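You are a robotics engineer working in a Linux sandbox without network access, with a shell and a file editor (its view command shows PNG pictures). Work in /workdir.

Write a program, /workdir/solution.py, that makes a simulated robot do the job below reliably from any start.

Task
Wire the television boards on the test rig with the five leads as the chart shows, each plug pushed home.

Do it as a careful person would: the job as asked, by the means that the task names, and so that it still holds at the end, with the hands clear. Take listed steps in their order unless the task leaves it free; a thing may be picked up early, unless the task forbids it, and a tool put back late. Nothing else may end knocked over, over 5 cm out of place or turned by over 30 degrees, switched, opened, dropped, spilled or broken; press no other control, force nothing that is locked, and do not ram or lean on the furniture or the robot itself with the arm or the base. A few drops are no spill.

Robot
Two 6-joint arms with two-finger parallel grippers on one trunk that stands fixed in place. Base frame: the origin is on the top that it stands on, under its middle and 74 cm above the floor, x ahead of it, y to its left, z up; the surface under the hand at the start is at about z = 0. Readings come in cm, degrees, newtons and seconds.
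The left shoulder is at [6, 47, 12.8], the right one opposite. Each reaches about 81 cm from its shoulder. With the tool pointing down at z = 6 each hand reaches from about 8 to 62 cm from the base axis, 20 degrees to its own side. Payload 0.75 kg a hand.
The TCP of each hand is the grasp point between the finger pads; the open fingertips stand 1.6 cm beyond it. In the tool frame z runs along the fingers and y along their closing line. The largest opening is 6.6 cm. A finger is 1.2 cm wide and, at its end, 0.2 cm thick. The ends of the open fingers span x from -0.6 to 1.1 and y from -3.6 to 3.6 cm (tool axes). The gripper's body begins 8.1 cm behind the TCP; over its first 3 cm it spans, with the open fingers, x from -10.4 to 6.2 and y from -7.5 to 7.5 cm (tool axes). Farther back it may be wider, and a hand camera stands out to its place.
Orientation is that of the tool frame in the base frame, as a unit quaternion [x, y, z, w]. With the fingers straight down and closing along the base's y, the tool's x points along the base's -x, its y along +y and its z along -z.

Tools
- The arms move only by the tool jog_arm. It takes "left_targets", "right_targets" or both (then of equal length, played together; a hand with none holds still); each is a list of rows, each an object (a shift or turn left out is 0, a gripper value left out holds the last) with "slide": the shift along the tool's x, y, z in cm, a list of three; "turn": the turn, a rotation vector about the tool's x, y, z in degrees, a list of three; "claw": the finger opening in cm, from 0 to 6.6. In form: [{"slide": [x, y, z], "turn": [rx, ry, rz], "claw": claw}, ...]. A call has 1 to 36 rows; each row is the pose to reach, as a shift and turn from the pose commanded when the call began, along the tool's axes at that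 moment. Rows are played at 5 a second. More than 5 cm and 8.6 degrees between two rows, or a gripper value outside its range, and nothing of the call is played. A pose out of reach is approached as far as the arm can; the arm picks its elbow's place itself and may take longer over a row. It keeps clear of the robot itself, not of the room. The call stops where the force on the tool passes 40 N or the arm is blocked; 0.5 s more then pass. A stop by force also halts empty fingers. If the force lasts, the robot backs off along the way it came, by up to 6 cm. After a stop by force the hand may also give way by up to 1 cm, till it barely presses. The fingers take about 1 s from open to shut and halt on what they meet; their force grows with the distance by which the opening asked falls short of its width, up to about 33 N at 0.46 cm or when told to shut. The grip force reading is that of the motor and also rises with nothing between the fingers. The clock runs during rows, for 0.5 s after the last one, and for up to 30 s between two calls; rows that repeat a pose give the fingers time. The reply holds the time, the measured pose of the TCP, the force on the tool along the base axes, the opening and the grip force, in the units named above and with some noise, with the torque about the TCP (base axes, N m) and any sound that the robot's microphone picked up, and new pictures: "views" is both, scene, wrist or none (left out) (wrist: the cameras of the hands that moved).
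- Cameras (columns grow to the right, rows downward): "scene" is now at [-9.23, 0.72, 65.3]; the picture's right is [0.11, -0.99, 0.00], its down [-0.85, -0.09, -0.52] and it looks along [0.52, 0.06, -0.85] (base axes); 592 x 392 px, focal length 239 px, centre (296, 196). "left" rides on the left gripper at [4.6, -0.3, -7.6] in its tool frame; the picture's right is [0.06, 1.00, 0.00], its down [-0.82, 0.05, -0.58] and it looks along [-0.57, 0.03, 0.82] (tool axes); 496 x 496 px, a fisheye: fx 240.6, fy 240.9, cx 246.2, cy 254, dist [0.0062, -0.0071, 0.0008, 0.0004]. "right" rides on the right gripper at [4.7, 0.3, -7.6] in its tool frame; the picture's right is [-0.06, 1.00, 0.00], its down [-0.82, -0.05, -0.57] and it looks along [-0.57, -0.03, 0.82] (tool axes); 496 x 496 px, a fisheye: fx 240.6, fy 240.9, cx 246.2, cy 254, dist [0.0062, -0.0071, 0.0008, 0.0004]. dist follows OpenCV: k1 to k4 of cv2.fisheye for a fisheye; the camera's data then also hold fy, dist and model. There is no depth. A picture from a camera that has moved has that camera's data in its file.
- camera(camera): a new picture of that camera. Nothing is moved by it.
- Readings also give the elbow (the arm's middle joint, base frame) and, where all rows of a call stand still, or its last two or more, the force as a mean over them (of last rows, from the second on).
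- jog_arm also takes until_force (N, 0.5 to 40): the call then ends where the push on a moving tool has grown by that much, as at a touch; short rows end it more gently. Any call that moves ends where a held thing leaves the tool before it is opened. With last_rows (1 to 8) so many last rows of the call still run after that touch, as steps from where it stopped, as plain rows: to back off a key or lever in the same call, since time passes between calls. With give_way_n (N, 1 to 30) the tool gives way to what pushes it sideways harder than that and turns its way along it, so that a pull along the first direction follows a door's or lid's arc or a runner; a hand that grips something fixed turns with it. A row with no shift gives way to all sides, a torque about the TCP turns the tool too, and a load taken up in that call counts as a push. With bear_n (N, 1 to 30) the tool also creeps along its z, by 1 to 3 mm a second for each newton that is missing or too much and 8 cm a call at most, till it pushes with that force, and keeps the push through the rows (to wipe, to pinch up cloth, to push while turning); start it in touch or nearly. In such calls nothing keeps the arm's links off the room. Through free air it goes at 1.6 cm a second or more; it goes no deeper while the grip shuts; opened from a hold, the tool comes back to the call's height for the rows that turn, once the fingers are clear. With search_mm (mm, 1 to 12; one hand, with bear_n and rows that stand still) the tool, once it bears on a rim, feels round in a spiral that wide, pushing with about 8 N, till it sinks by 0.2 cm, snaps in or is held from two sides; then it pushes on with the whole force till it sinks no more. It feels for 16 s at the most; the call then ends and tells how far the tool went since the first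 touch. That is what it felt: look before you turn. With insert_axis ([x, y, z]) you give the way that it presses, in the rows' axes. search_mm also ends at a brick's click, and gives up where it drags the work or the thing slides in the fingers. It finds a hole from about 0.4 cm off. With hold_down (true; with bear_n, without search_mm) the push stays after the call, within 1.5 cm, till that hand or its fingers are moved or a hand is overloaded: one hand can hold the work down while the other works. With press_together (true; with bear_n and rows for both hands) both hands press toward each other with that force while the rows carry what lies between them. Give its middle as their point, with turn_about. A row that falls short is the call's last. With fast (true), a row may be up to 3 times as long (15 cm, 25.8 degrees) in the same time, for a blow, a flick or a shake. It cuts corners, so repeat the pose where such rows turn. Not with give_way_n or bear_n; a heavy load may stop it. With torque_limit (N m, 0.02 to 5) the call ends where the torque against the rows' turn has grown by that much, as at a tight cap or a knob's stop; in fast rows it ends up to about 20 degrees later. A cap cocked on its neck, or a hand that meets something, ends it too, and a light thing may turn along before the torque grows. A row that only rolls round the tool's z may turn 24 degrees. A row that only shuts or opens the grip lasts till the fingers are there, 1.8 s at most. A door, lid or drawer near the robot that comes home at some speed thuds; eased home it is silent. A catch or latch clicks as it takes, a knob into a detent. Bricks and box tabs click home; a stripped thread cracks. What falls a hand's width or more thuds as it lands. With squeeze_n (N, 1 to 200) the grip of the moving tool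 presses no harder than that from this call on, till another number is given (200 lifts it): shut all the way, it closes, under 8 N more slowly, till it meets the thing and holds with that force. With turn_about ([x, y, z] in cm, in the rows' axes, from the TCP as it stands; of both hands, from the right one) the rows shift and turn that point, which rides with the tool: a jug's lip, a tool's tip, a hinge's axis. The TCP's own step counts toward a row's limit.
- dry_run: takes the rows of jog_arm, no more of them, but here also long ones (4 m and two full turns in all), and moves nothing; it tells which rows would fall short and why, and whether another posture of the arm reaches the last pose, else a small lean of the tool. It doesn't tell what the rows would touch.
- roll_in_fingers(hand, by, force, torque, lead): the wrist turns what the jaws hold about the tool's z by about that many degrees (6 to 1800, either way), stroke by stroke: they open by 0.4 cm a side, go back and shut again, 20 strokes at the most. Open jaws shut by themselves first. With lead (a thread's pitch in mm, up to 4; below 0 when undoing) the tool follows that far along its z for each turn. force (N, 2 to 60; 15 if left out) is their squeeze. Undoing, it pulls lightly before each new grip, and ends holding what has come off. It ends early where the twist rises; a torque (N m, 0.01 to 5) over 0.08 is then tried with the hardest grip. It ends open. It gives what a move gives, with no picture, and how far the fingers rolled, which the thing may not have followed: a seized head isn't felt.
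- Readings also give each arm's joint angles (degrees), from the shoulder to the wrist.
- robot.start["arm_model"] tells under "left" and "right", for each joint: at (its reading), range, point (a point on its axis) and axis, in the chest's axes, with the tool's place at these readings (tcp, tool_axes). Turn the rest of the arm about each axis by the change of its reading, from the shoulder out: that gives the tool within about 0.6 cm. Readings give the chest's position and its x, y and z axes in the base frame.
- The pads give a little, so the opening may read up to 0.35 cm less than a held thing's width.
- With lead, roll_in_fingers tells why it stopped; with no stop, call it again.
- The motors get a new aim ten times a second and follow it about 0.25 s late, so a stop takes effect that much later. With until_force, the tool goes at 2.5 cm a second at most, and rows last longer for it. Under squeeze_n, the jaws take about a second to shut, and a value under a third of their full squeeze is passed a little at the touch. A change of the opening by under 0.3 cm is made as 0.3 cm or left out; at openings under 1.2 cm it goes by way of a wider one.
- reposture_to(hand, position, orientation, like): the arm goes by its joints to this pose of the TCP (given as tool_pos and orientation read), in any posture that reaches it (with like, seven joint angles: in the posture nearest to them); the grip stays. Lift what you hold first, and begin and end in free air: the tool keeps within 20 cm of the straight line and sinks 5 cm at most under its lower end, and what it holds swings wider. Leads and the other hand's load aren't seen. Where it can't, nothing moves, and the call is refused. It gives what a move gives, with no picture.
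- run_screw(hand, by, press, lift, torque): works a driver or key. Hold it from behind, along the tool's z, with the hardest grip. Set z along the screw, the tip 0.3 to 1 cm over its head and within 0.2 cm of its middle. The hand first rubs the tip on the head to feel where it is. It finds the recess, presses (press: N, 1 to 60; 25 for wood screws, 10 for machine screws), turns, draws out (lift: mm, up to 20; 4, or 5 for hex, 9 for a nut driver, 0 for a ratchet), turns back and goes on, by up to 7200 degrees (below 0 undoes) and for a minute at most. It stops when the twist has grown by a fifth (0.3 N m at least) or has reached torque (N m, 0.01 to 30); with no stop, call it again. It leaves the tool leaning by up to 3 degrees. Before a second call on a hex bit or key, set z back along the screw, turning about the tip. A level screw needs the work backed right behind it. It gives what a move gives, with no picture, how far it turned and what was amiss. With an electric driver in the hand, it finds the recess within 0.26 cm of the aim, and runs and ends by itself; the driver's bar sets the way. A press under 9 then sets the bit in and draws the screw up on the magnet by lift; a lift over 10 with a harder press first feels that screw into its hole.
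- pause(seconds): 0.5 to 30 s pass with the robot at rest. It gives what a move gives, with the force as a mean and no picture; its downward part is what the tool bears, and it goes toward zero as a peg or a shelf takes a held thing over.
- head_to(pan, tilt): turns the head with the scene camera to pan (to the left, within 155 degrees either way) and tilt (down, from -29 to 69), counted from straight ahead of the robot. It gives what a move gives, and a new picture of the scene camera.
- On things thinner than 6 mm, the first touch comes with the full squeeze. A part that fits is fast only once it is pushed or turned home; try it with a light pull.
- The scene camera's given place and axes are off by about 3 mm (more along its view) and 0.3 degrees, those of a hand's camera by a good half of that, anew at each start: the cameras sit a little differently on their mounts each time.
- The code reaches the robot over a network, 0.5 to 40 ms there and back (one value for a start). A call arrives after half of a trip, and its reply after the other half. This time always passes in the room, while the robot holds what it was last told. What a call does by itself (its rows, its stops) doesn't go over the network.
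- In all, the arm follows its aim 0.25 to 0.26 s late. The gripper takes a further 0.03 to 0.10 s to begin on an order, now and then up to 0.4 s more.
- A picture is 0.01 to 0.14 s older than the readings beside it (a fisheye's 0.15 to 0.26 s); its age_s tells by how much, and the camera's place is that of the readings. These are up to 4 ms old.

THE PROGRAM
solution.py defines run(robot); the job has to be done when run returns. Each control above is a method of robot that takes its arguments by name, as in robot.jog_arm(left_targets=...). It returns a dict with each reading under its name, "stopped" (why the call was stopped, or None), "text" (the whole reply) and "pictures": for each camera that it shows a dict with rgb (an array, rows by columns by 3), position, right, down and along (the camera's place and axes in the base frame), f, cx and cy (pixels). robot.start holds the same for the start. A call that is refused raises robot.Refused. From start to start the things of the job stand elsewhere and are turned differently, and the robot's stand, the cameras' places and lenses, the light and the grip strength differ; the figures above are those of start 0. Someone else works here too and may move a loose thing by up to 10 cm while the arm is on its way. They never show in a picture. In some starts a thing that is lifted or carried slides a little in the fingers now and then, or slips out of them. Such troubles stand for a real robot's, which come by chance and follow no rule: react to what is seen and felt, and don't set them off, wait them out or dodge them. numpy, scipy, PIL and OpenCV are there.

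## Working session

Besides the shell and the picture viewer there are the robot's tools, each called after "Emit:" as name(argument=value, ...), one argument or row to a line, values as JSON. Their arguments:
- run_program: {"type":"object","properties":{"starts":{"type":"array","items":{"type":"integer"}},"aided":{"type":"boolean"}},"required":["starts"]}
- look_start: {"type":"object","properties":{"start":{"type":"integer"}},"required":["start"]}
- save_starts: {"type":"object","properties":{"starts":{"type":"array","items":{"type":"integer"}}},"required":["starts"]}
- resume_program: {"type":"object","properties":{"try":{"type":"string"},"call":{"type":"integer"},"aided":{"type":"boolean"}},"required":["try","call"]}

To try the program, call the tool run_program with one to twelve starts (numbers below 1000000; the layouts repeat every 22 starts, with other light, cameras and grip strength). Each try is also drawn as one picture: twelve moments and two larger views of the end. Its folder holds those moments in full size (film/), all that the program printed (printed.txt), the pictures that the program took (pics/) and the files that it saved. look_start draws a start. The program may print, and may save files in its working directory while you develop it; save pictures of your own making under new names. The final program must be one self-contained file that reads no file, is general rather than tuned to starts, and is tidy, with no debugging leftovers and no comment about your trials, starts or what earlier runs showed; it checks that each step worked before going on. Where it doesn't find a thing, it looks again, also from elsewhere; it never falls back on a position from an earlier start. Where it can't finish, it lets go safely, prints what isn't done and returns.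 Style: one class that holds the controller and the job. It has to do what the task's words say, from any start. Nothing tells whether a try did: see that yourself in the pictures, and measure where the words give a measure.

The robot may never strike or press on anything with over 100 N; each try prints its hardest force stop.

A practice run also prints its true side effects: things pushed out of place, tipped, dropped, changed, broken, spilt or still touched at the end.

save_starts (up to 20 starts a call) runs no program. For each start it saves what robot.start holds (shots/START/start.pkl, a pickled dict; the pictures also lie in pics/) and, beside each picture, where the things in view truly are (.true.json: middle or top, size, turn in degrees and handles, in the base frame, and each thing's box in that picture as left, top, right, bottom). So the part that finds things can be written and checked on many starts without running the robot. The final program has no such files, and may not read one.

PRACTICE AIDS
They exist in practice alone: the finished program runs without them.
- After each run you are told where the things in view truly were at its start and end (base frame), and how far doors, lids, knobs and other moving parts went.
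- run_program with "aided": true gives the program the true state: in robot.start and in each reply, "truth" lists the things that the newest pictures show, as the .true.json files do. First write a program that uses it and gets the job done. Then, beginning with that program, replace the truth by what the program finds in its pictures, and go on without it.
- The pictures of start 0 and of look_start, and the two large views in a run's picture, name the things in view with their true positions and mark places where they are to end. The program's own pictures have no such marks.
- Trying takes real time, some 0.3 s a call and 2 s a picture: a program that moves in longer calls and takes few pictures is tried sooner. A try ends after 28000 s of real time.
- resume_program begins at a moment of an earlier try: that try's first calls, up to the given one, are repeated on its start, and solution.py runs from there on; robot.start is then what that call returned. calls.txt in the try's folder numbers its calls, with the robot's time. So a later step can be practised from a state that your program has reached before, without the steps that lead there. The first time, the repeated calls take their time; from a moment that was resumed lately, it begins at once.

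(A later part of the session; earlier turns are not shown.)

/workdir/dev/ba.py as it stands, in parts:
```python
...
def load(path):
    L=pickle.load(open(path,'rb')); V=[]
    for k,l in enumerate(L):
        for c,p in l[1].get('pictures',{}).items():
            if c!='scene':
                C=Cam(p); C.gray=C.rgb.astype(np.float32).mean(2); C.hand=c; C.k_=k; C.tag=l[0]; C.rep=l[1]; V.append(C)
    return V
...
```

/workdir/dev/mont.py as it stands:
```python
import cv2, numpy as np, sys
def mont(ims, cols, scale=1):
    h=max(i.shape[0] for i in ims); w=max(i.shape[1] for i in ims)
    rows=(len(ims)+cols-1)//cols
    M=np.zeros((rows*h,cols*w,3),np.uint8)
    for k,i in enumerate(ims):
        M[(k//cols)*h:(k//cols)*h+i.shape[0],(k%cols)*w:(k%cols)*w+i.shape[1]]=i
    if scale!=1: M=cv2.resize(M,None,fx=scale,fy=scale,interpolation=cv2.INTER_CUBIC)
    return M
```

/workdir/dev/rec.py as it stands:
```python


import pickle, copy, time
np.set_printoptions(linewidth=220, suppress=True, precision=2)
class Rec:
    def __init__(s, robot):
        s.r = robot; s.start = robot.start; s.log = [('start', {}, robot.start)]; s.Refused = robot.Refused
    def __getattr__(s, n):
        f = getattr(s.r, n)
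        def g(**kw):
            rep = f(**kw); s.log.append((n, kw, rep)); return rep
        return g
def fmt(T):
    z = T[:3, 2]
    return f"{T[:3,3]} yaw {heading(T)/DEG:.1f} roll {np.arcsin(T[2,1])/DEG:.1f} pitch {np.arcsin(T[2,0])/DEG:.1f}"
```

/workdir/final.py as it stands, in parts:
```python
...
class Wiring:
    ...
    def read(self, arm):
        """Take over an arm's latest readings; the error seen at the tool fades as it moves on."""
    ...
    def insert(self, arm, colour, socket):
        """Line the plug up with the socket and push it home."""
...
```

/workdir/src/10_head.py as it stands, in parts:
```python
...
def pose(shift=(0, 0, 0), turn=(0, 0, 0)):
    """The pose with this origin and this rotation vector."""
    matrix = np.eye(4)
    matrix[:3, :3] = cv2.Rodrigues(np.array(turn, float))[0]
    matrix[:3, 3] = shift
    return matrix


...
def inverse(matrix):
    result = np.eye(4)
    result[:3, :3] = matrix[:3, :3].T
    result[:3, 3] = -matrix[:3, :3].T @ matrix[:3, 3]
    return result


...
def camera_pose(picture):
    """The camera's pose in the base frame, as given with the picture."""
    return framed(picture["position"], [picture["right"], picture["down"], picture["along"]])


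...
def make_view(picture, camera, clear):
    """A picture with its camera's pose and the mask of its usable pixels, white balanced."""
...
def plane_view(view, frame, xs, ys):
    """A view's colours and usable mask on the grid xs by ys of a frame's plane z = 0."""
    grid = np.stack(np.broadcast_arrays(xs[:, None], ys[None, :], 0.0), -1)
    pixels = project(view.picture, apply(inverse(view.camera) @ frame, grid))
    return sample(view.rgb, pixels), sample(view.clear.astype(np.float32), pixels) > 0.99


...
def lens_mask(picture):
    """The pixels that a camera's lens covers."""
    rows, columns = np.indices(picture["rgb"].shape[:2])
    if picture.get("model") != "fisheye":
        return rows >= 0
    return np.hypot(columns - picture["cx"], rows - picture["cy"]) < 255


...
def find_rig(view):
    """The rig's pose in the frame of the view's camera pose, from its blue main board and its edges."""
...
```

```bash
cd /workdir && cat src/30_job.py; cat dev/mk.sh; cat dev/tail.py
```

```text
    def survey(self, colour, sockets):
        """The loose plugs of a lead, sought from above, first where they are most likely to lie."""
        free = [socket for socket in sockets if socket not in self.plugged]
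        middle = self.last_seen.get(colour, np.array([-8, np.mean([SOCKET_Y[socket] for socket in free])]))
        found = []
        for back, aside in ((0, 0), (0, 14), (0, -14), (8, 0), (8, 14), (8, -14), (0, 28), (0, -28)):
            place = np.array([np.clip(middle[0] + 2, -8, -3) - back, middle[1] + aside, TRAVEL_Z])
            arm = self.take_arm(place)
            self.rise(arm)
            over = hand_pose(place, tilt=0)
            if not self.can_reach(arm, over) or not self.go(arm, over, within=1, pace=4, hold=3, claw=OPEN):
                continue
            view = self.look(arm)
            self.sight_rig(arm, view)
            for fit in spot_plugs(view, colour, place - (3, 0, 0), 20):
                if all(np.linalg.norm(fit.pose[:2, 3] - other[:2, 3]) > 1.6 for other in found):
                    found.append(fit.pose)
            if len(found) >= len(free):
                break
        return found[:len(free)]

    # ------------------------------------------------------------ one plug

    def plan_grip(self, arm, plug):
        """The tool's pose in a lying plug's frame that the arm reaches and that keeps clear of the rig."""
        for tilt in (TILT, 5 * DEG):
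            grip = grip_pose(tilt)
            if self.can_reach(arm, pose((0, 0, 5.5)) @ plug @ grip, plug @ grip):
                return grip
        return None

    def pick(self, arm, colour, plug):
        """Take a lying plug by its flanks, looking again on the way down."""
        width = BODY_WIDTH[colour]
        self.rise(arm)
        plug = laid_flat(plug)
        grip = self.plan_grip(arm, plug)
        if grip is None:
            return False
        for height, opening, radius in ((5.5, OPEN, 6), (1.9, width + 1.1, 3.5)):
            goal = plug @ grip @ pose((0, 0, -height))
            above = [hand_pose((*goal[:2, 3], 10), heading(goal))] if opening == OPEN else []
            if not self.go(arm, *above, goal, within=0.3, pace=3 if above else 1.2, hold=3, claw=opening):
                return False
            view = self.look(arm)
            self.sight_rig(arm, view)
            fits = spot_plugs(view, colour, plug[:2, 3], radius)
            if not fits:
                return False
            fit = min(fits, key=lambda fit: np.linalg.norm(fit.pose[:2, 3] - plug[:2, 3]))
            if np.linalg.norm(fit.pose[:2, 3] - plug[:2, 3]) > (2.5 if opening == OPEN else 1.0):
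                return False
            plug = laid_flat(fit.pose)
        if not self.go(arm, plug @ grip @ pose((0, 0, -0.8)), within=0.15, pace=0.8):
            return False
        for _ in range(3):
            self.move(arm, plug @ grip, pace=0.4, hold=3)
            miss = (inverse(plug) @ self.tool(arm))[:3, 3] - grip[:3, 3]
            if abs(miss[0]) < 0.3 and abs(miss[1]) < 0.3 and miss[2] < 0.14:
                break
        lying = inverse(self.tool(arm)) @ fit.pose
        self.grip(arm, 0.0)
        if not -0.35 < arm.opening - width < 0.1:
            self.grip(arm, width + 1.1)
            return False
        arm.held = centred(lying)
        return self.sight_plug(arm, self.look(arm), colour, (0.15, 0.04, 0.06, 1 * DEG, 1.5 * DEG, 1.2 * DEG)).good or True

    def holds(self, arm, colour):
        return -0.35 < arm.opening - BODY_WIDTH[colour] < 0.15

    def sight_plug(self, arm, view, colour, spread):
        """Correct how the plug sits in the fingers."""
        tool = view.camera @ inverse(arm.mount)
        fit = fit_plug(view, colour, tool @ arm.held, spread, span=6)
        fit.good = fit.count >= 12 and fit.share > 0.6
        if fit.good:
            arm.held = inverse(tool) @ fit.pose
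        return fit

    def tip(self, arm, socket):
        """Where the held plug's tip is, counted from the middle of a socket's mouth."""
        return apply(self.tool(arm) @ arm.held, (TIP_END, 0, 0)) - (FACE_X, SOCKET_Y[socket], AXIS_Z)

    def tool_for(self, arm, socket, tip):
        """The tool's pose that has the held plug in line with a socket and its tip at this place."""
        return pose(np.add(tip, (FACE_X - TIP_END, SOCKET_Y[socket], AXIS_Z))) @ inverse(arm.held)

    def carry(self, arm, colour, socket):
        """Lift the plug over the other leads and bring it before its socket."""
        tool = self.tool(arm)
        lifted = tool @ pose((0, 0, -4.6))
        lifted[0, 3] = min(lifted[0, 3], -4.5)
        before = self.tool_for(arm, socket, (-2.8, 0, 1.2))
        self.move(arm, lifted, pace=1.2, hold=0)
        return self.holds(arm, colour) and self.go(arm, before, within=0.5, pace=1.8) and self.holds(arm, colour)

    def insert(self, arm, colour, socket):
        """Line the plug up with the socket and push it home."""
        for bias in ((0, 0), (0, 0), (0, 0.1), (0, -0.1)):
            self.go(arm, self.tool_for(arm, socket, (-1.4, *bias)), within=0.2, pace=0.8, hold=3)
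            if not self.holds(arm, colour):
                return False
            view = self.look(arm)
            self.sight_rig(arm, view)
            if not self.sight_plug(arm, view, colour, (0.12, 0.04, 0.08, 1 * DEG, 1.5 * DEG, 1.2 * DEG)).good:
                return False
            self.go(arm, self.tool_for(arm, socket, (-0.5, *bias)), within=0.12, pace=0.4, hold=3)
            self.sight_rig(arm, self.look(arm))
            for _ in range(4):
                self.move(arm, self.tool_for(arm, socket, (0.05, *bias)), pace=0.2, hold=3)
                self.sight_rig(arm, self.look(arm))
                depth, *miss = self.tip(arm, socket) - (0, *bias)
                if depth > 0.2 or abs(miss[0]) < 0.12 and abs(miss[1]) < 0.09:
                    break
                self.go(arm, self.tool_for(arm, socket, (-0.3, *bias)), within=0.1, tries=2)
            if self.press(arm, socket, bias):
                return True
        return False

    def press(self, arm, socket, bias):
        """Push straight and ever harder until the plug snaps home."""
        self.snapped = False
        for force in (4, 8, 12, 16, 20, 24, 28, 32):
            depth = self.tip(arm, socket)[0]
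            if depth < 0.12 and force > 20:
                break
            goal = pose((0.06, 0, 0)) @ self.tool(arm) if depth > 0.12 else self.tool_for(arm, socket, (depth + 0.06, *bias))
            if not self.move(arm, goal, push=(force, 0, 0), hold=3) or self.snapped:
                break
        self.move(arm, self.tool(arm), hold=3)
        return self.snapped

    def let_go(self, arm, colour):
        self.grip(arm, BODY_WIDTH[colour] + 1.2)
        arm.held = None
        self.rise(arm)

    def lay_down(self, arm, colour):
        """Put a plug that is still held back on the table, clear of the rig, and let go."""
        if self.holds(arm, colour):
            plug = self.tool(arm) @ arm.held
            back = pose((min(plug[0, 3] - 1, -6), plug[1, 3], 0), (0, 0, heading(plug)))
            self.move(arm, *(pose((0, 0, z)) @ back @ inverse(arm.held) for z in (plug[2, 3], 0.9)), pace=1.2)
        self.last_seen[colour] = self.tool(arm)[:2, 3]
        self.let_go(arm, colour)

    # ------------------------------------------------------------ the job

    def prepare(self):
        """Park the arms, measure the hand cameras, find the rig and read the chart."""
        for arm in self.arms.values():
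            self.park(arm)
            self.calibrate_mount(arm)
        for head in (None, (0, 48), (-10, 52), (10, 44)):
            reply = self.robot.camera(camera="scene") if head is None else self.robot.head_to(pan=head[0], tilt=head[1])
            picture = reply["pictures"]["scene"]
            view = make_view(picture, camera_pose(picture), lens_mask(picture))
            rig = find_rig(view)
            if rig is None:
                continue
            view.camera = inverse(rig) @ view.camera
            chart = read_chart(view)
            if chart:
                self.to_rig = inverse(rig)
                for colour in chart:
                    seen = find_plugs(view, colour, np.arange(-24, 3, 0.2), np.arange(-45, 48, 0.2))[:1]
                    if seen:
                        self.last_seen[colour] = seen[0][1][:2, 3]
                return chart
        return None

    def choose(self, plugs, sockets):
        """The plug to take next and its socket: the one that leaves the other plug trailing behind it."""
        free = [socket for socket in sockets if socket not in self.plugged]
        plugs = sorted(plugs, key=lambda plug: -plug[1, 3])
        if len(plugs) < len(free):
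            return plugs[0], min(free, key=lambda socket: abs(SOCKET_Y[socket] - plugs[0][1, 3]))
        return max(zip(plugs, free, (1, -1)), key=lambda pair: pair[2] * (SOCKET_Y[pair[1]] - pair[0][1, 3]))[:2]

    def wire(self, colour, sockets):
        """Bring both plugs of a lead home."""
        for _ in range(6):
            if all(socket in self.plugged for socket in sockets):
                return
            plugs = self.survey(colour, sockets)
            if not plugs:
                return
            plug, socket = self.choose(plugs, sockets)
            self.last_seen[colour] = plug[:2, 3]
            arm = self.take_arm(plug[:2, 3], np.array([-1, SOCKET_Y[socket]]))
            if not self.pick(arm, colour, plug):
                continue
            if self.carry(arm, colour, socket) and self.insert(arm, colour, socket):
                self.plugged[socket] = colour
                del self.last_seen[colour]
                self.let_go(arm, colour)
            else:
                self.lay_down(arm, colour)

    def run(self):
        chart = self.prepare()
        if chart is None:
            print("Not done: the rig or its chart could not be made out; nothing was wired.")
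            return
        for colour in sorted(chart, key=lambda colour: (-np.ptp(chart[colour]), -chart[colour][0])):
            self.wire(colour, chart[colour])
        for arm in self.arms.values():
            self.park(arm)
        missing = [f"{colour} plug in socket {socket + 1}" for colour in chart for socket in chart[colour] if socket not in self.plugged]
        print("Not done: " + ", ".join(missing) if missing else "All five leads are plugged home.")


def run(robot):
    Wiring(robot).run()
cd /workdir
cat src/10_head.py src/20_class.py src/30_job.py > final.py
cat final.py dev/dbg.py dev/rec.py dev/tail.py $@ > solution.py && python -c "import solution"


class Dbg(Wiring):
    def __init__(s, robot):
        s.R = Rec(robot); s.n = 0; s.shots = []; s.depth = 0
        super().__init__(s.R)
    def p(s, *a): print(f'[{len(s.R.log)-1:3d}]' + '  ' * s.depth, *a)
    def shot(s, tag, v, arm, plugs=(), colour=None):
        items = [(rig_model(s.plugged), inverse(v.camera), (0, 255, 0), None)] + [(plug_model(colour), inverse(v.camera) @ p, (255, 0, 255), None) for p in plugs]
        cv2.imwrite(f'd{len(s.R.log)-1:03d}_{tag}.jpg', overlay(v, items, 2))
    def look(s, arm):
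        v = super().look(arm); v.call = len(s.R.log) - 1; v.arm = arm
        s.shots.append(dict(call=v.call, hand=arm.hand, view=v, mount=arm.mount, opening=arm.opening, held=arm.held, plugged=dict(s.plugged), camera0=v.camera, doubt=arm.doubt))
        return v
    def sight_rig(s, arm, v):
        t0 = s.tool(arm); f = super().sight_rig(arm, v); d = twist(s.tool(arm) @ inverse(t0))
        s.p('rig', arm.hand, 'ok' if f.good else 'BAD', f.count, round(f.share, 2), s.tool(arm)[:3, 3] - t0[:3, 3], d[3:] / DEG, 'at', s.tool(arm)[:3, 3]); s.shot('rig', v, arm)
        return f
    def sight_plug(s, arm, v, colour, *a, **k):
        h0 = arm.held; f = super().sight_plug(arm, v, colour, *a, **k)
        s.p('held', 'ok' if f.good else 'BAD', f.count, round(f.share, 2), 'd', f.twist[:3], f.twist[3:] / DEG, '|', fmt(grip_pose(TILT) @ arm.held), 'w', arm.opening); s.shot('held', v, arm, [f.pose], colour)
        return f
    def move(s, arm, *g, **k):
        r = super().move(arm, *g, **k); F = s.readings.get(arm.hand + '_mean force', s.readings[arm.hand + '_force'])
        if 'push' in k or not r or np.linalg.norm(F) > 11 or s.readings.get('heard') or (s.socket is not None and arm.held is not None):
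            s.p('move', k.get('push', ''), 'F', F, 'tip' if s.socket is not None and arm.held is not None else 'miss', s.tip(arm, s.socket) if s.socket is not None and arm.held is not None else s.tool(arm)[:3, 3] - g[-1][:3, 3], s.readings['stopped'] or '', s.readings.get('heard') or '')
        return r
    def go(s, arm, *g, **k):
        r = super().go(arm, *g, **k)
        if not r: s.p('GO FAILED', s.tool(arm)[:3, 3] - g[-1][:3, 3], s.readings['stopped'])
        return r
    def grip(s, arm, o):
        r = super().grip(arm, o); s.p('grip', o, arm.opening, s.readings[arm.hand + '_grasp_force'], s.readings['stopped'] or '', s.readings.get('heard') or '', 'at', s.tool(arm)[:3, 3]); return r
    def can_reach(s, arm, *t):
        r = super().can_reach(arm, *t)
        if not r: s.p('UNREACHABLE', arm.hand, t[-1][:3, 3], s.R.log[-1][2]['text'][:300] if s.R.log[-1][0] == 'dry_run' else '')
        return r
    socket = None
def _trace(name):
    f = getattr(Wiring, name)
    def g(s, *a, **k):
        def sh(x): return x.hand if hasattr(x, 'hand') else fmt(x) if getattr(x, 'shape', 0) == (4, 4) else [sh(y) for y in x] if isinstance(x, (list, tuple)) else x
        s.p('>', name, *[sh(x) for x in a]); s.depth += 1
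        if name in ('wire', 'pick', 'carry'): s.states[len(s.R.log) - 1] = (name, copy.deepcopy({k: v for k, v in s.__dict__.items() if k not in ('R', 'robot', 'shots', 'states', 'readings')}))
        if name == 'insert': s.socket = a[2]
        r = f(s, *a, **k); s.depth -= 1
        if name == 'insert': s.socket = None
        if r is not None: s.p('<', name, 'FAILED' if r is False else sh(r))
        return r
    setattr(Dbg, name, g)
Dbg.states = {}
for _n in ('prepare', 'wire', 'survey', 'pick', 'carry', 'insert', 'lay_down', 'press', 'check', 'drag_clear', 'plan_grip', 'is_home', 'reseat'):
    if hasattr(Wiring, _n): _trace(_n)
_spot = spot_plugs
def spot_plugs(view, colour, centre, radius):
    r = _spot(view, colour, centre, radius)
    for f in r: W.p('spot', colour, round(f.score, 2), f.count, round(f.share, 2), fmt(f.pose))
    if not r: W.p('spot', colour, 'NOTHING')
    W.shots[-1].update(colour=colour, centre=centre, radius=radius)
    W.shot('spot', view, view.arm, [f.pose for f in r], colour)
    return r
def dump(w):
    for sh in w.shots: sh['camera'] = sh.pop('view').camera
    pickle.dump((w.R.log, w.shots, w.to_rig, w.states), open('log.pkl', 'wb'))
def run(robot):
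    global W
    W = w = Dbg(robot)
    try: w.run()
    finally:
        dump(w); print('\n' * 2000)
```

```bash
cd /workdir && cat dev/lay.py; python dev/lay.py 2>&1 | head -80; cat dev/lg.sh dev/truth.py dev/show.py dev/resume.py dev/x4.py dev/rec.py dev/dbg.py; ls runs
```

```text
import sys,pickle,json,time; sys.path.insert(0,'dev')
exec(open('src/10_head.py').read())
from mont import mont
W={'red':(0,1),'black':(2,3),'green':(4,9),'yellow':(5,8),'blue':(6,7)}
ims=[]
for s in range(20):
    S=pickle.load(open(f'shots/{s}/start.pkl','rb')); P=S['pictures']['scene']
    v=make_view(P,camera_pose(P),lens_mask(P)); rig=find_rig(v); v.camera=inverse(rig)@v.camera
    T=json.load(open(f'shots/{s}/pics/000_scene.true.json'))['things']; out=''
    for c in W:
        tr=sorted([t for t in T if t['name']==c+' plug'],key=lambda t:-t['centre'][1])
        for t,k in zip(tr,W[c]):
            p=apply(inverse(rig),t['centre']); out+=f"{p[0]:4.0f}{p[1]-SOCKET_Y[k]:4.0f}{(t['yaw']+270)%360-180:4.0f},"
        out+=' |'
    print(f'{s:2d} {rig[0,3]:3.0f}{rig[1,3]:4.0f} |',out)
    rgb,_=plane_view(v,pose((0,0,.5)),np.arange(6,-30,-0.2),np.arange(50,-46,-0.2)); ims.append(np.clip(rgb*1.1,0,255).astype(np.uint8)[...,::-1])
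cv2.imwrite('dev/v/a.png',mont(ims,3))
 0  32   0 |   -8   7  30,  -5  10  32, |  -4   9 -30,  -7  12 -21, |  -6   8 -18, -12  20 -18, |  -5 -23 -21, -10 -16 -20, |  -7  -5  34,  -5  -4  34, |
 1  42   5 |  -10   8 -31, -14  11 -31, |  -5  10 -37,  -9  12 -37, |  -7  13  12,  -3  24  12, | -15 -20   8, -13 -13   8, |  -4  -3  -7,  -5  -3  -7, |
 2  38  -5 |   -3   7 -18,  -5   9 -18, | -10  11 -15, -12  12 -15, | -13   9  20,  -7  21  20, |  -6 -20  10,  -4 -14  10, |  -5  -5   4,  -5  -5   4, |
 3  32   0 |  -14  -0  -5, -15   1  -5, |  -5  11  10,  -4  12  10, |  -9  11   5,  -7  22   5, | -12 -19 -29, -15 -12 -30, | -11  -1  14, -10  -1  15, |
 4  42  -5 |   -6  11   7,  -5  13   7, |  -7   5  28,  -4   6  28, | -11  13   2, -10  24   2, |  -8 -21  10,  -6 -15  10, |  -8  -5   0,  -8  -6   0, |
 5  32  -0 |    1  10 -39,  -3  13 -39, | -14   8  16, -12   9  16, |  -4  13  -1,  -4  24  -1, | -17 -16 -17, -20  -9 -17, |  -6  -0  -8,  -7  -1  -8, |
 6  32   0 |   -7   8  19,  -5  10  19, |  -5  10   2,  -5  10   2, |  -3  11  -2,  -4  22  -1, |  -6 -24 -27, -11 -17 -27, | -10   6  16,  -9   5  12, |
 7  37  -5 |   -1  10 -31,  -5  13 -31, |  -7  13   6,  -6  14   6, | -11  13  21,  -5  25  21, | -14 -11  27,  -9  -3  27, | -11   6  30,  -8   7  30, |
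 8  42   0 |   -5  12 -35,  -9  15 -35, |  -4   5  -5,  -4   6  -5, | -10  12  -2, -10  23  -2, | -11 -17 -20, -14 -10 -20, |  -6   0 -31,  -9   1 -31, |
 9  38  -0 |   -4  14  27,  -2  16  28, |  -5  14 -25,  -6  15 -24, |  -9   9  -1, -10  20  -1, |  -8 -20 -33, -14 -12 -33, | -14  -3  25, -11  -3  25, |
10  32  -0 |  -17   7  11, -16   9  11, |  -5  16  -9,  -6  16  -9, |  -7  11  -3,  -8  21  -3, | -11 -19 -24, -14 -11 -20, | -10  -2  10, -10  -1  14, |
11  32   0 |  -13  -2   8, -12   1  10, |  -7   2 -18,  -8   3 -18, |  -5   2  -5,  -7  13  -5, |  -7 -20 -10,  -9 -13 -10, |  -5  -2   0,  -5  -2   0, |
12  32   0 |  -14  -1  17, -12   2  17, |  -6  12  -5,  -7  13  -5, | -13   8  27,  -5  21  28, |  -7 -21 -16, -10 -14 -16, |  -5  -5  -2,  -4  -4  -2, |
13  33   5 |   -0  11 -31,  -4  14 -31, | -14   9   7, -13  10   7, |  -9  10  -3, -10  21  -3, | -13 -20  21,  -9 -13  21, |  -8  -4 -24, -10  -4 -24, |
14  42 -10 |  -16   6  -6, -16   7  -6, |  -8  13  18,  -6  15  18, |  -5  12  -6,  -7  23  -6, | -10 -10   1, -10  -4   1, |  -7   1  20,  -5   1  20, |
15  37  -5 |   -8   5 -33, -12   8 -33, |  -3  12  -1,  -3  12  -1, |  -8  13   4,  -6  23   4, |  -8 -19 -24, -13 -11 -24, |  -8  -0   1,  -8  -1   1, |
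16  36  -5 |   -5   7 -34,  -9  10 -34, | -11   9  18,  -8  11  18, |  -4   9 -17,  -9  20 -17, | -11 -10  31,  -6  -3  31, |  -4  -2   0,  -4  -2   0, |
17  37 -10 |  -16  -0  10, -17  -1  -4, |  -8   9  -8,  -9  10  -8, | -12  10  18,  -5  23  14, | -15  -9 -16, -18  -3 -16, |  -7  -1  -6,  -7  -1  -7, |
18  37  -5 |   -5  10 -27,  -8  12 -27, | -11  10   7, -10  11   7, |  -7  13  -5,  -8  24  -5, |  -5 -23 -17,  -9 -16 -17, | -12   1  15, -11   1  15, |
19  42  -0 |   -2   8 -32,  -5  11 -32, | -11   7  -2, -12   8  -2, |  -3  11   1,  -3  22   1, |  -9 -17  24,  -4 -10  24, | -15   7  21, -13   7  21, |
# compact log: dev/lg.sh DIR [from] [to]
grep -v '^$' runs/$1/printed.txt | awk -v a=${2:-0} -v b=${3:-99999} '{n=substr($0,2,4)+0; if(n>=a&&n<=b)print}' | grep -v 'rig .* ok\|plan_grip\|< survey\|< pick True\|< carry True\|< press True\|> survey\|> press\|held ok' | grep -v 'move .*tip \[[^]]*\] *$' | cut -c1-210
import sys,pickle,numpy as np
L,shots,to_rig,states=pickle.load(open(f'runs/{sys.argv[1]}/log.pkl','rb'))
last={}
for i,(n,kw,r) in enumerate(L):
    if r.get('heard') and 'snap' not in str(r.get('heard')): print(i,'HEARD',r['heard'])
    T=r.get('truth')
    if not T: continue
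    T=T['things'] if isinstance(T,dict) else T
    for c in sys.argv[2:]:
        p=[(*np.round((to_rig@[*t['centre'],1])[:3],1),t['yaw']) for t in T if t['name']==c+' plug']
        p=sorted((tuple(float(x) for x in q) for q in p),key=lambda q:-q[1])
        if p and any(q not in last.get(c,[]) for q in p): print(i,n,c,p); last[c]=(p+last.get(c,[]))[:6]
import sys,glob; sys.path.insert(0,'dev')
from mont import *
d=sys.argv[1]; cols=int(sys.argv[2]); crop=[int(x) for x in sys.argv[3].split(',')]; sc=float(sys.argv[4])
ims=[]
for k in sys.argv[5:]:
    for f in sorted(glob.glob(f'{d}/d{k}_*.jpg'),key=lambda f:'rig' in f)[:1]:
        im=cv2.imread(f)[crop[1]:crop[3],crop[0]:crop[2]].copy(); im=cv2.resize(im,None,fx=sc,fy=sc,interpolation=cv2.INTER_AREA if sc<1 else cv2.INTER_CUBIC)
        cv2.putText(im,f.split('/')[-1][:-4],(4,16),0,0.55,(0,255,255),1,cv2.LINE_AA); ims.append(im)
cv2.imwrite('dev/v/a.png',mont(ims,cols))

def resumed(robot, run, call):
    global W
    L, shots, to_rig, states = pickle.load(open(f'/workdir/runs/{run}/log.pkl', 'rb'))
    w = W = Dbg.__new__(Dbg); w.__dict__.update(states[call][1]); w.R = w.robot = Rec(robot); w.shots = []; w.depth = 0
    w.readings = robot.start if 'left_tool_pos' in robot.start else [r for n, k, r in L[:call + 1] if 'left_tool_pos' in r or 'right_tool_pos' in r][-1]
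    w.R.log = [('start', {}, L[0][2])] + [('old', {}, {})] * call
    return w

def run(robot):
    w = resumed(robot, '009_start1', 93); arm = w.arms['right']; colour = 'yellow'; socket = 5
    try:
        w.carry(arm, colour, socket); w.socket = socket
        for dy, dz in ((0, 0), (0.3, 0), (0, 0.25), (-0.3, -0.2), (-0.25, 0.2)):
            print('=== offset', dy, dz)
            if not arm.anchored: w.anchor(arm)
            w.go(arm, w.tool_for(arm, socket, (-1.4, 0, 0)), within=0.2, pace=0.8, hold=3)
            v = w.look(arm); w.sight_rig(arm, v); w.sight_plug(arm, v, colour, (0.12, 0.04, 0.08, 1 * DEG, 1.5 * DEG, 1.2 * DEG))
            w.go(arm, w.tool_for(arm, socket, (-0.5, dy, dz)), within=0.12, pace=0.4, hold=3)
            w.move(arm, w.tool_for(arm, socket, (0, dy, dz)), pace=0.2, hold=3)
            axis = w.tool(arm)[0, :3]
            r = w.readings = w.robot.jog_arm(right_targets=[{}] * 4, bear_n=22, search_mm=4, insert_axis=axis.tolist())
            w.read(arm); arm.command, arm.anchored = w.kinematics(arm, arm.joints + arm.sag)[0], False
            print(r['text'][:900]); print('tip', w.tip(arm, socket), r['time'], r.get('heard'), [t['centre'] for t in r['truth'] if t['name'] == 'yellow plug'])
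            w.move(arm, w.tool(arm), hold=3)
            if w.tip(arm, socket)[0] > 0.2:
                for F in np.arange(4, 32, 4.0):
                    w.move(arm, pose((-0.1, 0, 0)) @ w.tool(arm), hold=3, push=(-F, 0, 0))
                    if w.tip(arm, socket)[0] < 0.1: break
            w.move(arm, w.tool_for(arm, socket, (-1.4, 0, 0)))
    finally:
        dump(w); print('\n' * 2000)


import pickle, copy, time
np.set_printoptions(linewidth=220, suppress=True, precision=2)
class Rec:
    def __init__(s, robot):
        s.r = robot; s.start = robot.start; s.log = [('start', {}, robot.start)]; s.Refused = robot.Refused
    def __getattr__(s, n):
        f = getattr(s.r, n)
        def g(**kw):
            rep = f(**kw); s.log.append((n, kw, rep)); return rep
        return g
def fmt(T):
    z = T[:3, 2]
    return f"{T[:3,3]} yaw {heading(T)/DEG:.1f} roll {np.arcsin(T[2,1])/DEG:.1f} pitch {np.arcsin(T[2,0])/DEG:.1f}"
def overlay(view, items, scale=2, crop=None):
    im=np.clip(view.rgb*1.15,0,255).astype(np.uint8)[...,::-1].copy()
    x0,y0,x1,y1=crop or (0,0,im.shape[1],im.shape[0])
    im=cv2.resize(im[y0:y1,x0:x1],None,fx=scale,fy=scale,interpolation=cv2.INTER_CUBIC)
    for model,to_cam,col,clear in items:
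        idx,px,nr,sg=visible_edges(view,model,to_cam,view.clear if clear is None else clear)
        for p in px:
            q=((p-(x0,y0)+0.5)*scale-0.5)*16
            cv2.circle(im,(int(q[0]),int(q[1])),14,col,-1,cv2.LINE_AA,4)
    return im[::-1,::-1] if view.picture.get('model')=='fisheye' else im
002_start1
003_start0
004_start0
005_start0
006_start0
007_start0
008_start0
009_start1
010_start0
010_start10
010_start3
010_start5
011_start1
```

View /workdir/start0/pics/000_scene.png

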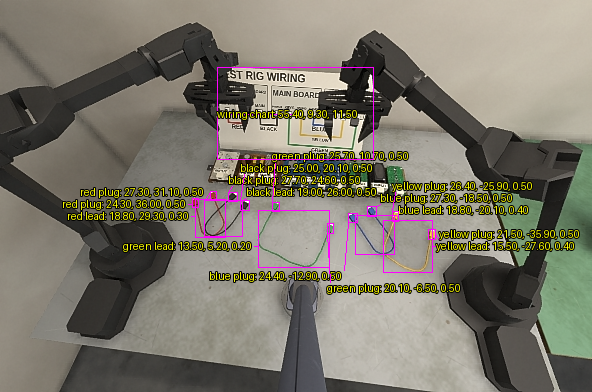

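View /workdir/dev/v/a.png

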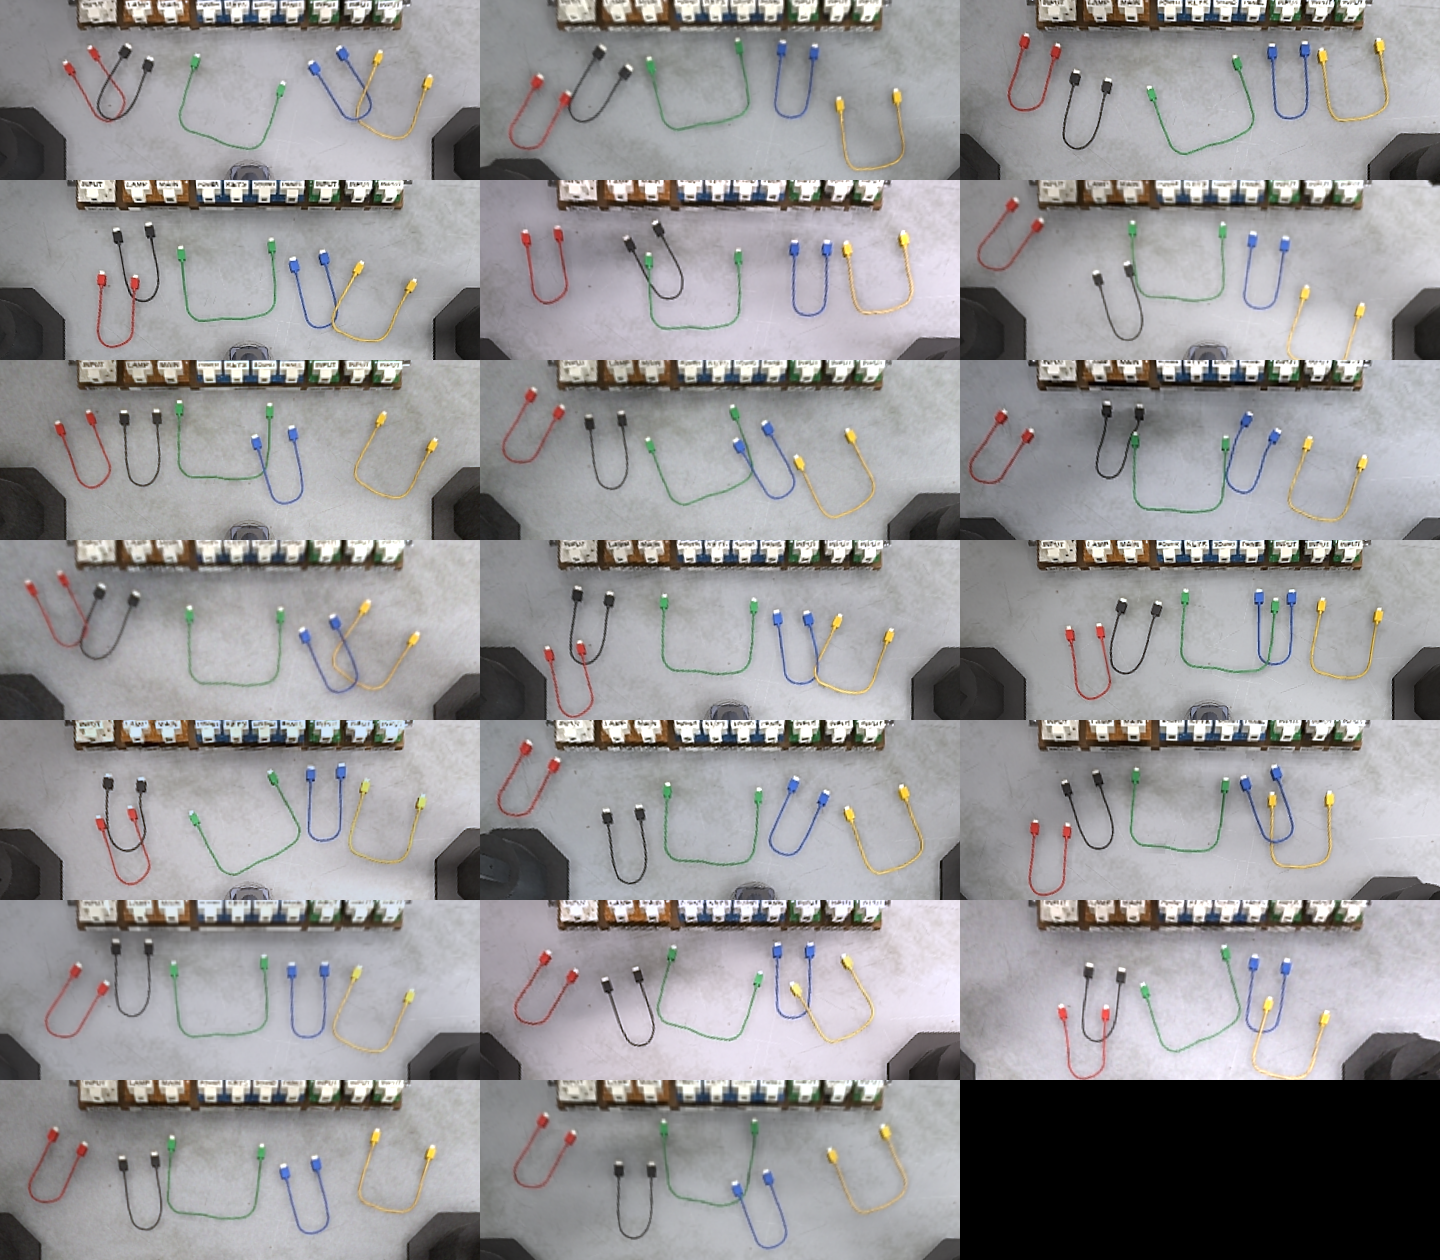

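```bash
cd /workdir && ls runs/009_start1 runs/009_start1/film runs/010_start0 | head -150; tail -5 runs/009_start1/calls.txt
```

```text
runs/009_start1:
calls.txt
d010_rig.jpg
d010_spot.jpg
d015_rig.jpg
d015_spot.jpg
d018_rig.jpg
d018_spot.jpg
d023_held.jpg
d028_held.jpg
d028_rig.jpg
d032_rig.jpg
d034_rig.jpg
d047_rig.jpg
d047_spot.jpg
d050_rig.jpg
d050_spot.jpg
d052_rig.jpg
d052_spot.jpg
d058_held.jpg
d063_held.jpg
d063_rig.jpg
d067_rig.jpg
d069_rig.jpg
d082_rig.jpg
d082_spot.jpg
d085_rig.jpg
d085_spot.jpg
d087_rig.jpg
d087_spot.jpg
d093_held.jpg
d099_held.jpg
d099_rig.jpg
d103_rig.jpg
d105_rig.jpg
d109_rig.jpg
d113_rig.jpg
d117_rig.jpg
d127_held.jpg
d127_rig.jpg
d131_rig.jpg
d133_rig.jpg
d137_rig.jpg
d141_rig.jpg
d145_rig.jpg
d158_rig.jpg
d158_spot.jpg
d161_rig.jpg
d161_spot.jpg
d163_rig.jpg
d163_spot.jpg
d167_held.jpg
d171_held.jpg
d171_rig.jpg
d173_rig.jpg
d175_rig.jpg
d179_rig.jpg
d183_rig.jpg
d187_rig.jpg
d201_rig.jpg
d201_spot.jpg
d204_rig.jpg
d204_spot.jpg
d206_rig.jpg
d206_spot.jpg
d210_held.jpg
d216_held.jpg
d216_rig.jpg
d218_rig.jpg
d220_rig.jpg
d232_rig.jpg
d232_spot.jpg
d235_rig.jpg
d235_spot.jpg
d237_rig.jpg
d237_spot.jpg
d241_held.jpg
d245_held.jpg
d245_rig.jpg
d247_rig.jpg
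d249_rig.jpg
d253_rig.jpg
d256_rig.jpg
d260_rig.jpg
d270_held.jpg
d270_rig.jpg
d274_rig.jpg
d276_rig.jpg
d280_rig.jpg
d284_rig.jpg
d287_rig.jpg
d298_held.jpg
d298_rig.jpg
d302_rig.jpg
d304_rig.jpg
d314_held.jpg
d314_rig.jpg
d318_rig.jpg
d320_rig.jpg
d333_rig.jpg
d333_spot.jpg
d336_rig.jpg
d336_spot.jpg
d338_rig.jpg
d338_spot.jpg
d342_held.jpg
d347_held.jpg
d347_rig.jpg
d351_rig.jpg
d353_rig.jpg
d366_rig.jpg
d366_spot.jpg
d369_rig.jpg
d369_spot.jpg
d371_rig.jpg
d371_spot.jpg
d375_held.jpg
d379_held.jpg
d379_rig.jpg
d381_rig.jpg
d383_rig.jpg
d387_rig.jpg
d399_rig.jpg
d399_spot.jpg
d402_rig.jpg
d402_spot.jpg
d404_rig.jpg
d404_spot.jpg
d408_held.jpg
d412_held.jpg
d412_rig.jpg
d416_rig.jpg
d418_rig.jpg
d422_rig.jpg
d434_rig.jpg
d434_spot.jpg
d438_rig.jpg
d438_spot.jpg
d440_rig.jpg
d440_spot.jpg
d444_held.jpg
d448_held.jpg
d448_rig.jpg
d451_rig.jpg
d453_rig.jpg
film
film.png
log.pkl
pics
printed.txt
459 571.4 s jog_arm
460 573.0 s jog_arm
461 573.9 s jog_arm
462 575.6 s jog_arm
463 577.6 s jog_arm
```

View /workdir/runs/009_start1/film.png

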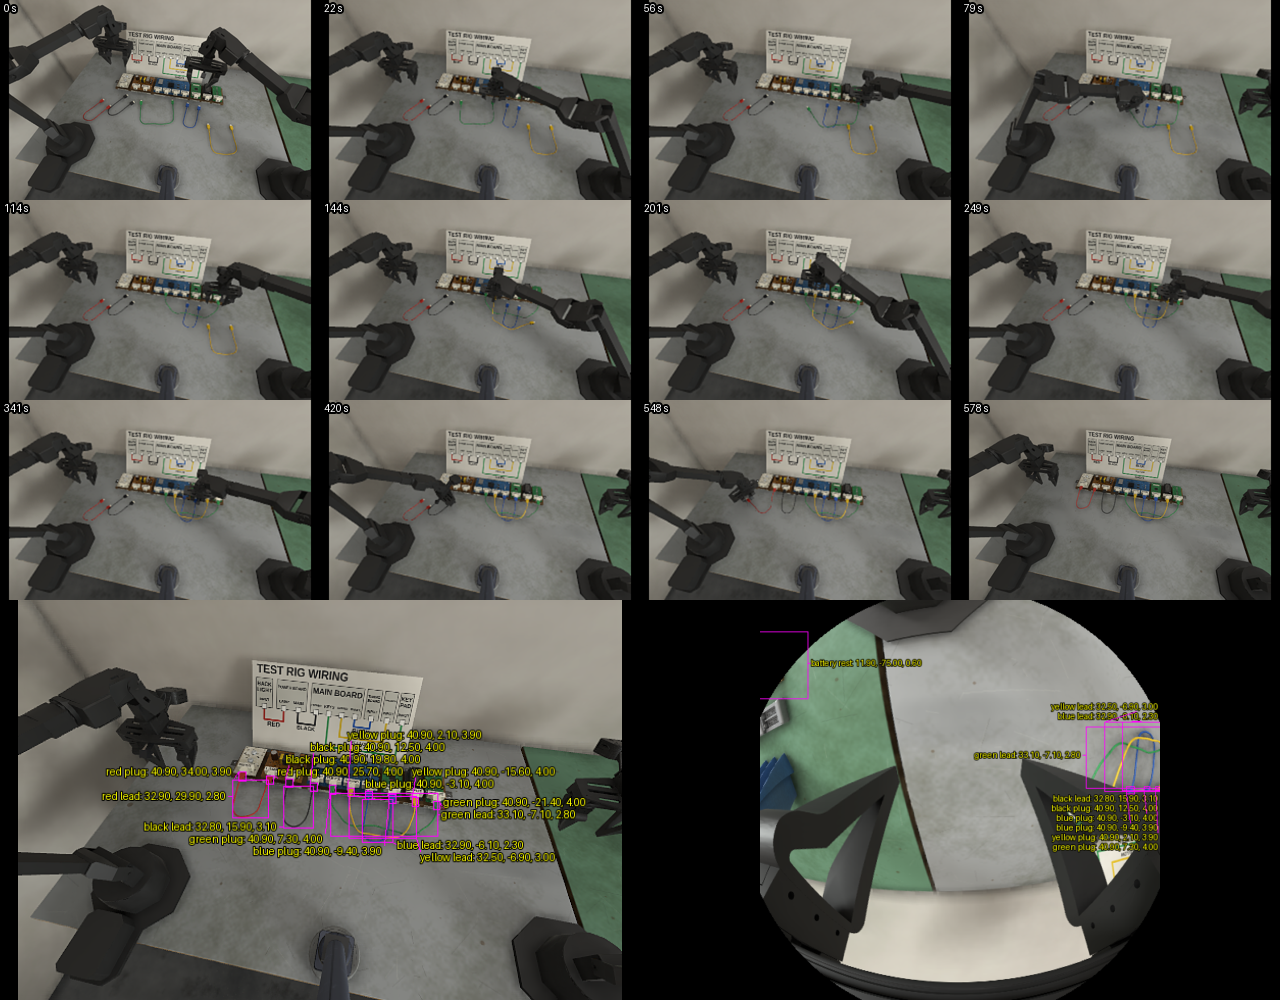

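```bash
cd /workdir && cat dev/t_wrist.py; cat > dev/top.py <<'EOF'
import sys,pickle,json,time; sys.path.insert(0,'dev')
exec(open('src/10_head.py').read())
from mont import mont
ims=[]
for s,y in [(11,-13),(14,-12),(16,-12),(17,-12),(3,24),(10,30),(12,25),(17,24),(4,16),(0,30),(0,-20),(9,-20)]:
    S=pickle.load(open(f'shots/{s}/start.pkl','rb')); P=S['pictures']['scene']
    v=make_view(P,camera_pose(P),lens_mask(P)); rig=find_rig(v); v.camera=inverse(rig)@v.camera
    rgb,_=plane_view(v,pose((0,0,.3)),np.arange(0,-28,-0.075),np.arange(y+12,y-12,-0.075))
    im=np.clip(rgb*1.15,0,255).astype(np.uint8)[...,::-1].copy(); cv2.putText(im,str(s),(4,16),0,0.6,(0,255,255),2); ims.append(im)
cv2.imwrite('dev/v/a.png',mont(ims,4))
EOF
python dev/top.py; python - <<'EOF'
import pickle,numpy as np
np.set_printoptions(precision=2,suppress=True)
S=pickle.load(open('/workdir/shots/0/start.pkl','rb'))
for k,v in S['arm_model']['right'].items(): print(k,np.array(v))
EOF
```

```text
import sys,pickle,json,time; sys.path.insert(0,'dev')
exec(open('src/10_head.py').read()); exec(open('dev/dbg.py').read())
from mont import mont
np.set_printoptions(linewidth=200,suppress=True,precision=3)
ims=[]
for s in range(20):
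    S=pickle.load(open(f'shots/{s}/start.pkl','rb'))
    for h in HANDS:
        P=S['pictures'][h]
        if s==0: print({k:v for k,v in P.items() if k!='rgb'})
        tool=pose(S[h+'_tool_pos'],Rotation.from_quat(S[h+'_orientation']).as_rotvec())
        mount=inverse(tool)@camera_pose(P)
        v=make_view(P,mount,hand_mask(P,mount,6.6))
        t0=time.time()
        f=fit_model(v,finger_model(6.6),lambda x: inverse(mount@pose(x[:3],x[3:])),np.diag(np.square((.2,.2,.2,.15*DEG,.15*DEG,.15*DEG))),clear=lens_mask(P),span=12,reaches=(3,2,2))
        m2=mount@pose(f.twist[:3],f.twist[3:])
        print(s,h,twist(mount),f.twist[:3],f.twist[3:]/DEG,f.count,round(f.share,2),round(time.time()-t0,2))
        if s in (0,1,2):
            v=make_view(P,m2,hand_mask(P,m2,6.6)); v.rgb[~v.clear]+=(0,0,60)
            ims.append(overlay(v,[(finger_model(6.6),inverse(m2),(0,255,0),lens_mask(P))],1))
cv2.imwrite('dev/v/a.png',mont(ims,3))
at [ 54.59  31.81   0.    42.8   -0.01 106.37  54.35]
range [[-175.  175.]
 [-104.   70.]
 [   0.    0.]
 [   2.  178.]
 [-175.  175.]
 [-105.  126.]
 [-175.  175.]]
point [[  6.   -47.    -4.8 ]
 [  6.   -47.     0.  ]
 [  6.   -47.     0.  ]
 [ 18.09 -29.99  22.36]
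 [ 29.27 -14.27  27.66]
 [ 34.85  -6.41  30.32]
 [ 34.75  -6.56  19.85]]
axis [[ 0.    0.    1.  ]
 [-0.82  0.58  0.  ]
 [ 0.    0.    0.  ]
 [-0.82  0.58  0.  ]
 [ 0.56  0.79  0.27]
 [-0.81  0.58 -0.  ]
 [-0.01 -0.01 -1.  ]]
slides [False False False False False False False]
tcp [34.67 -6.69 10.35]
tool_axes [[-1.   -0.    0.01]
 [-0.    1.   -0.01]
 [-0.01 -0.01 -1.  ]]
```

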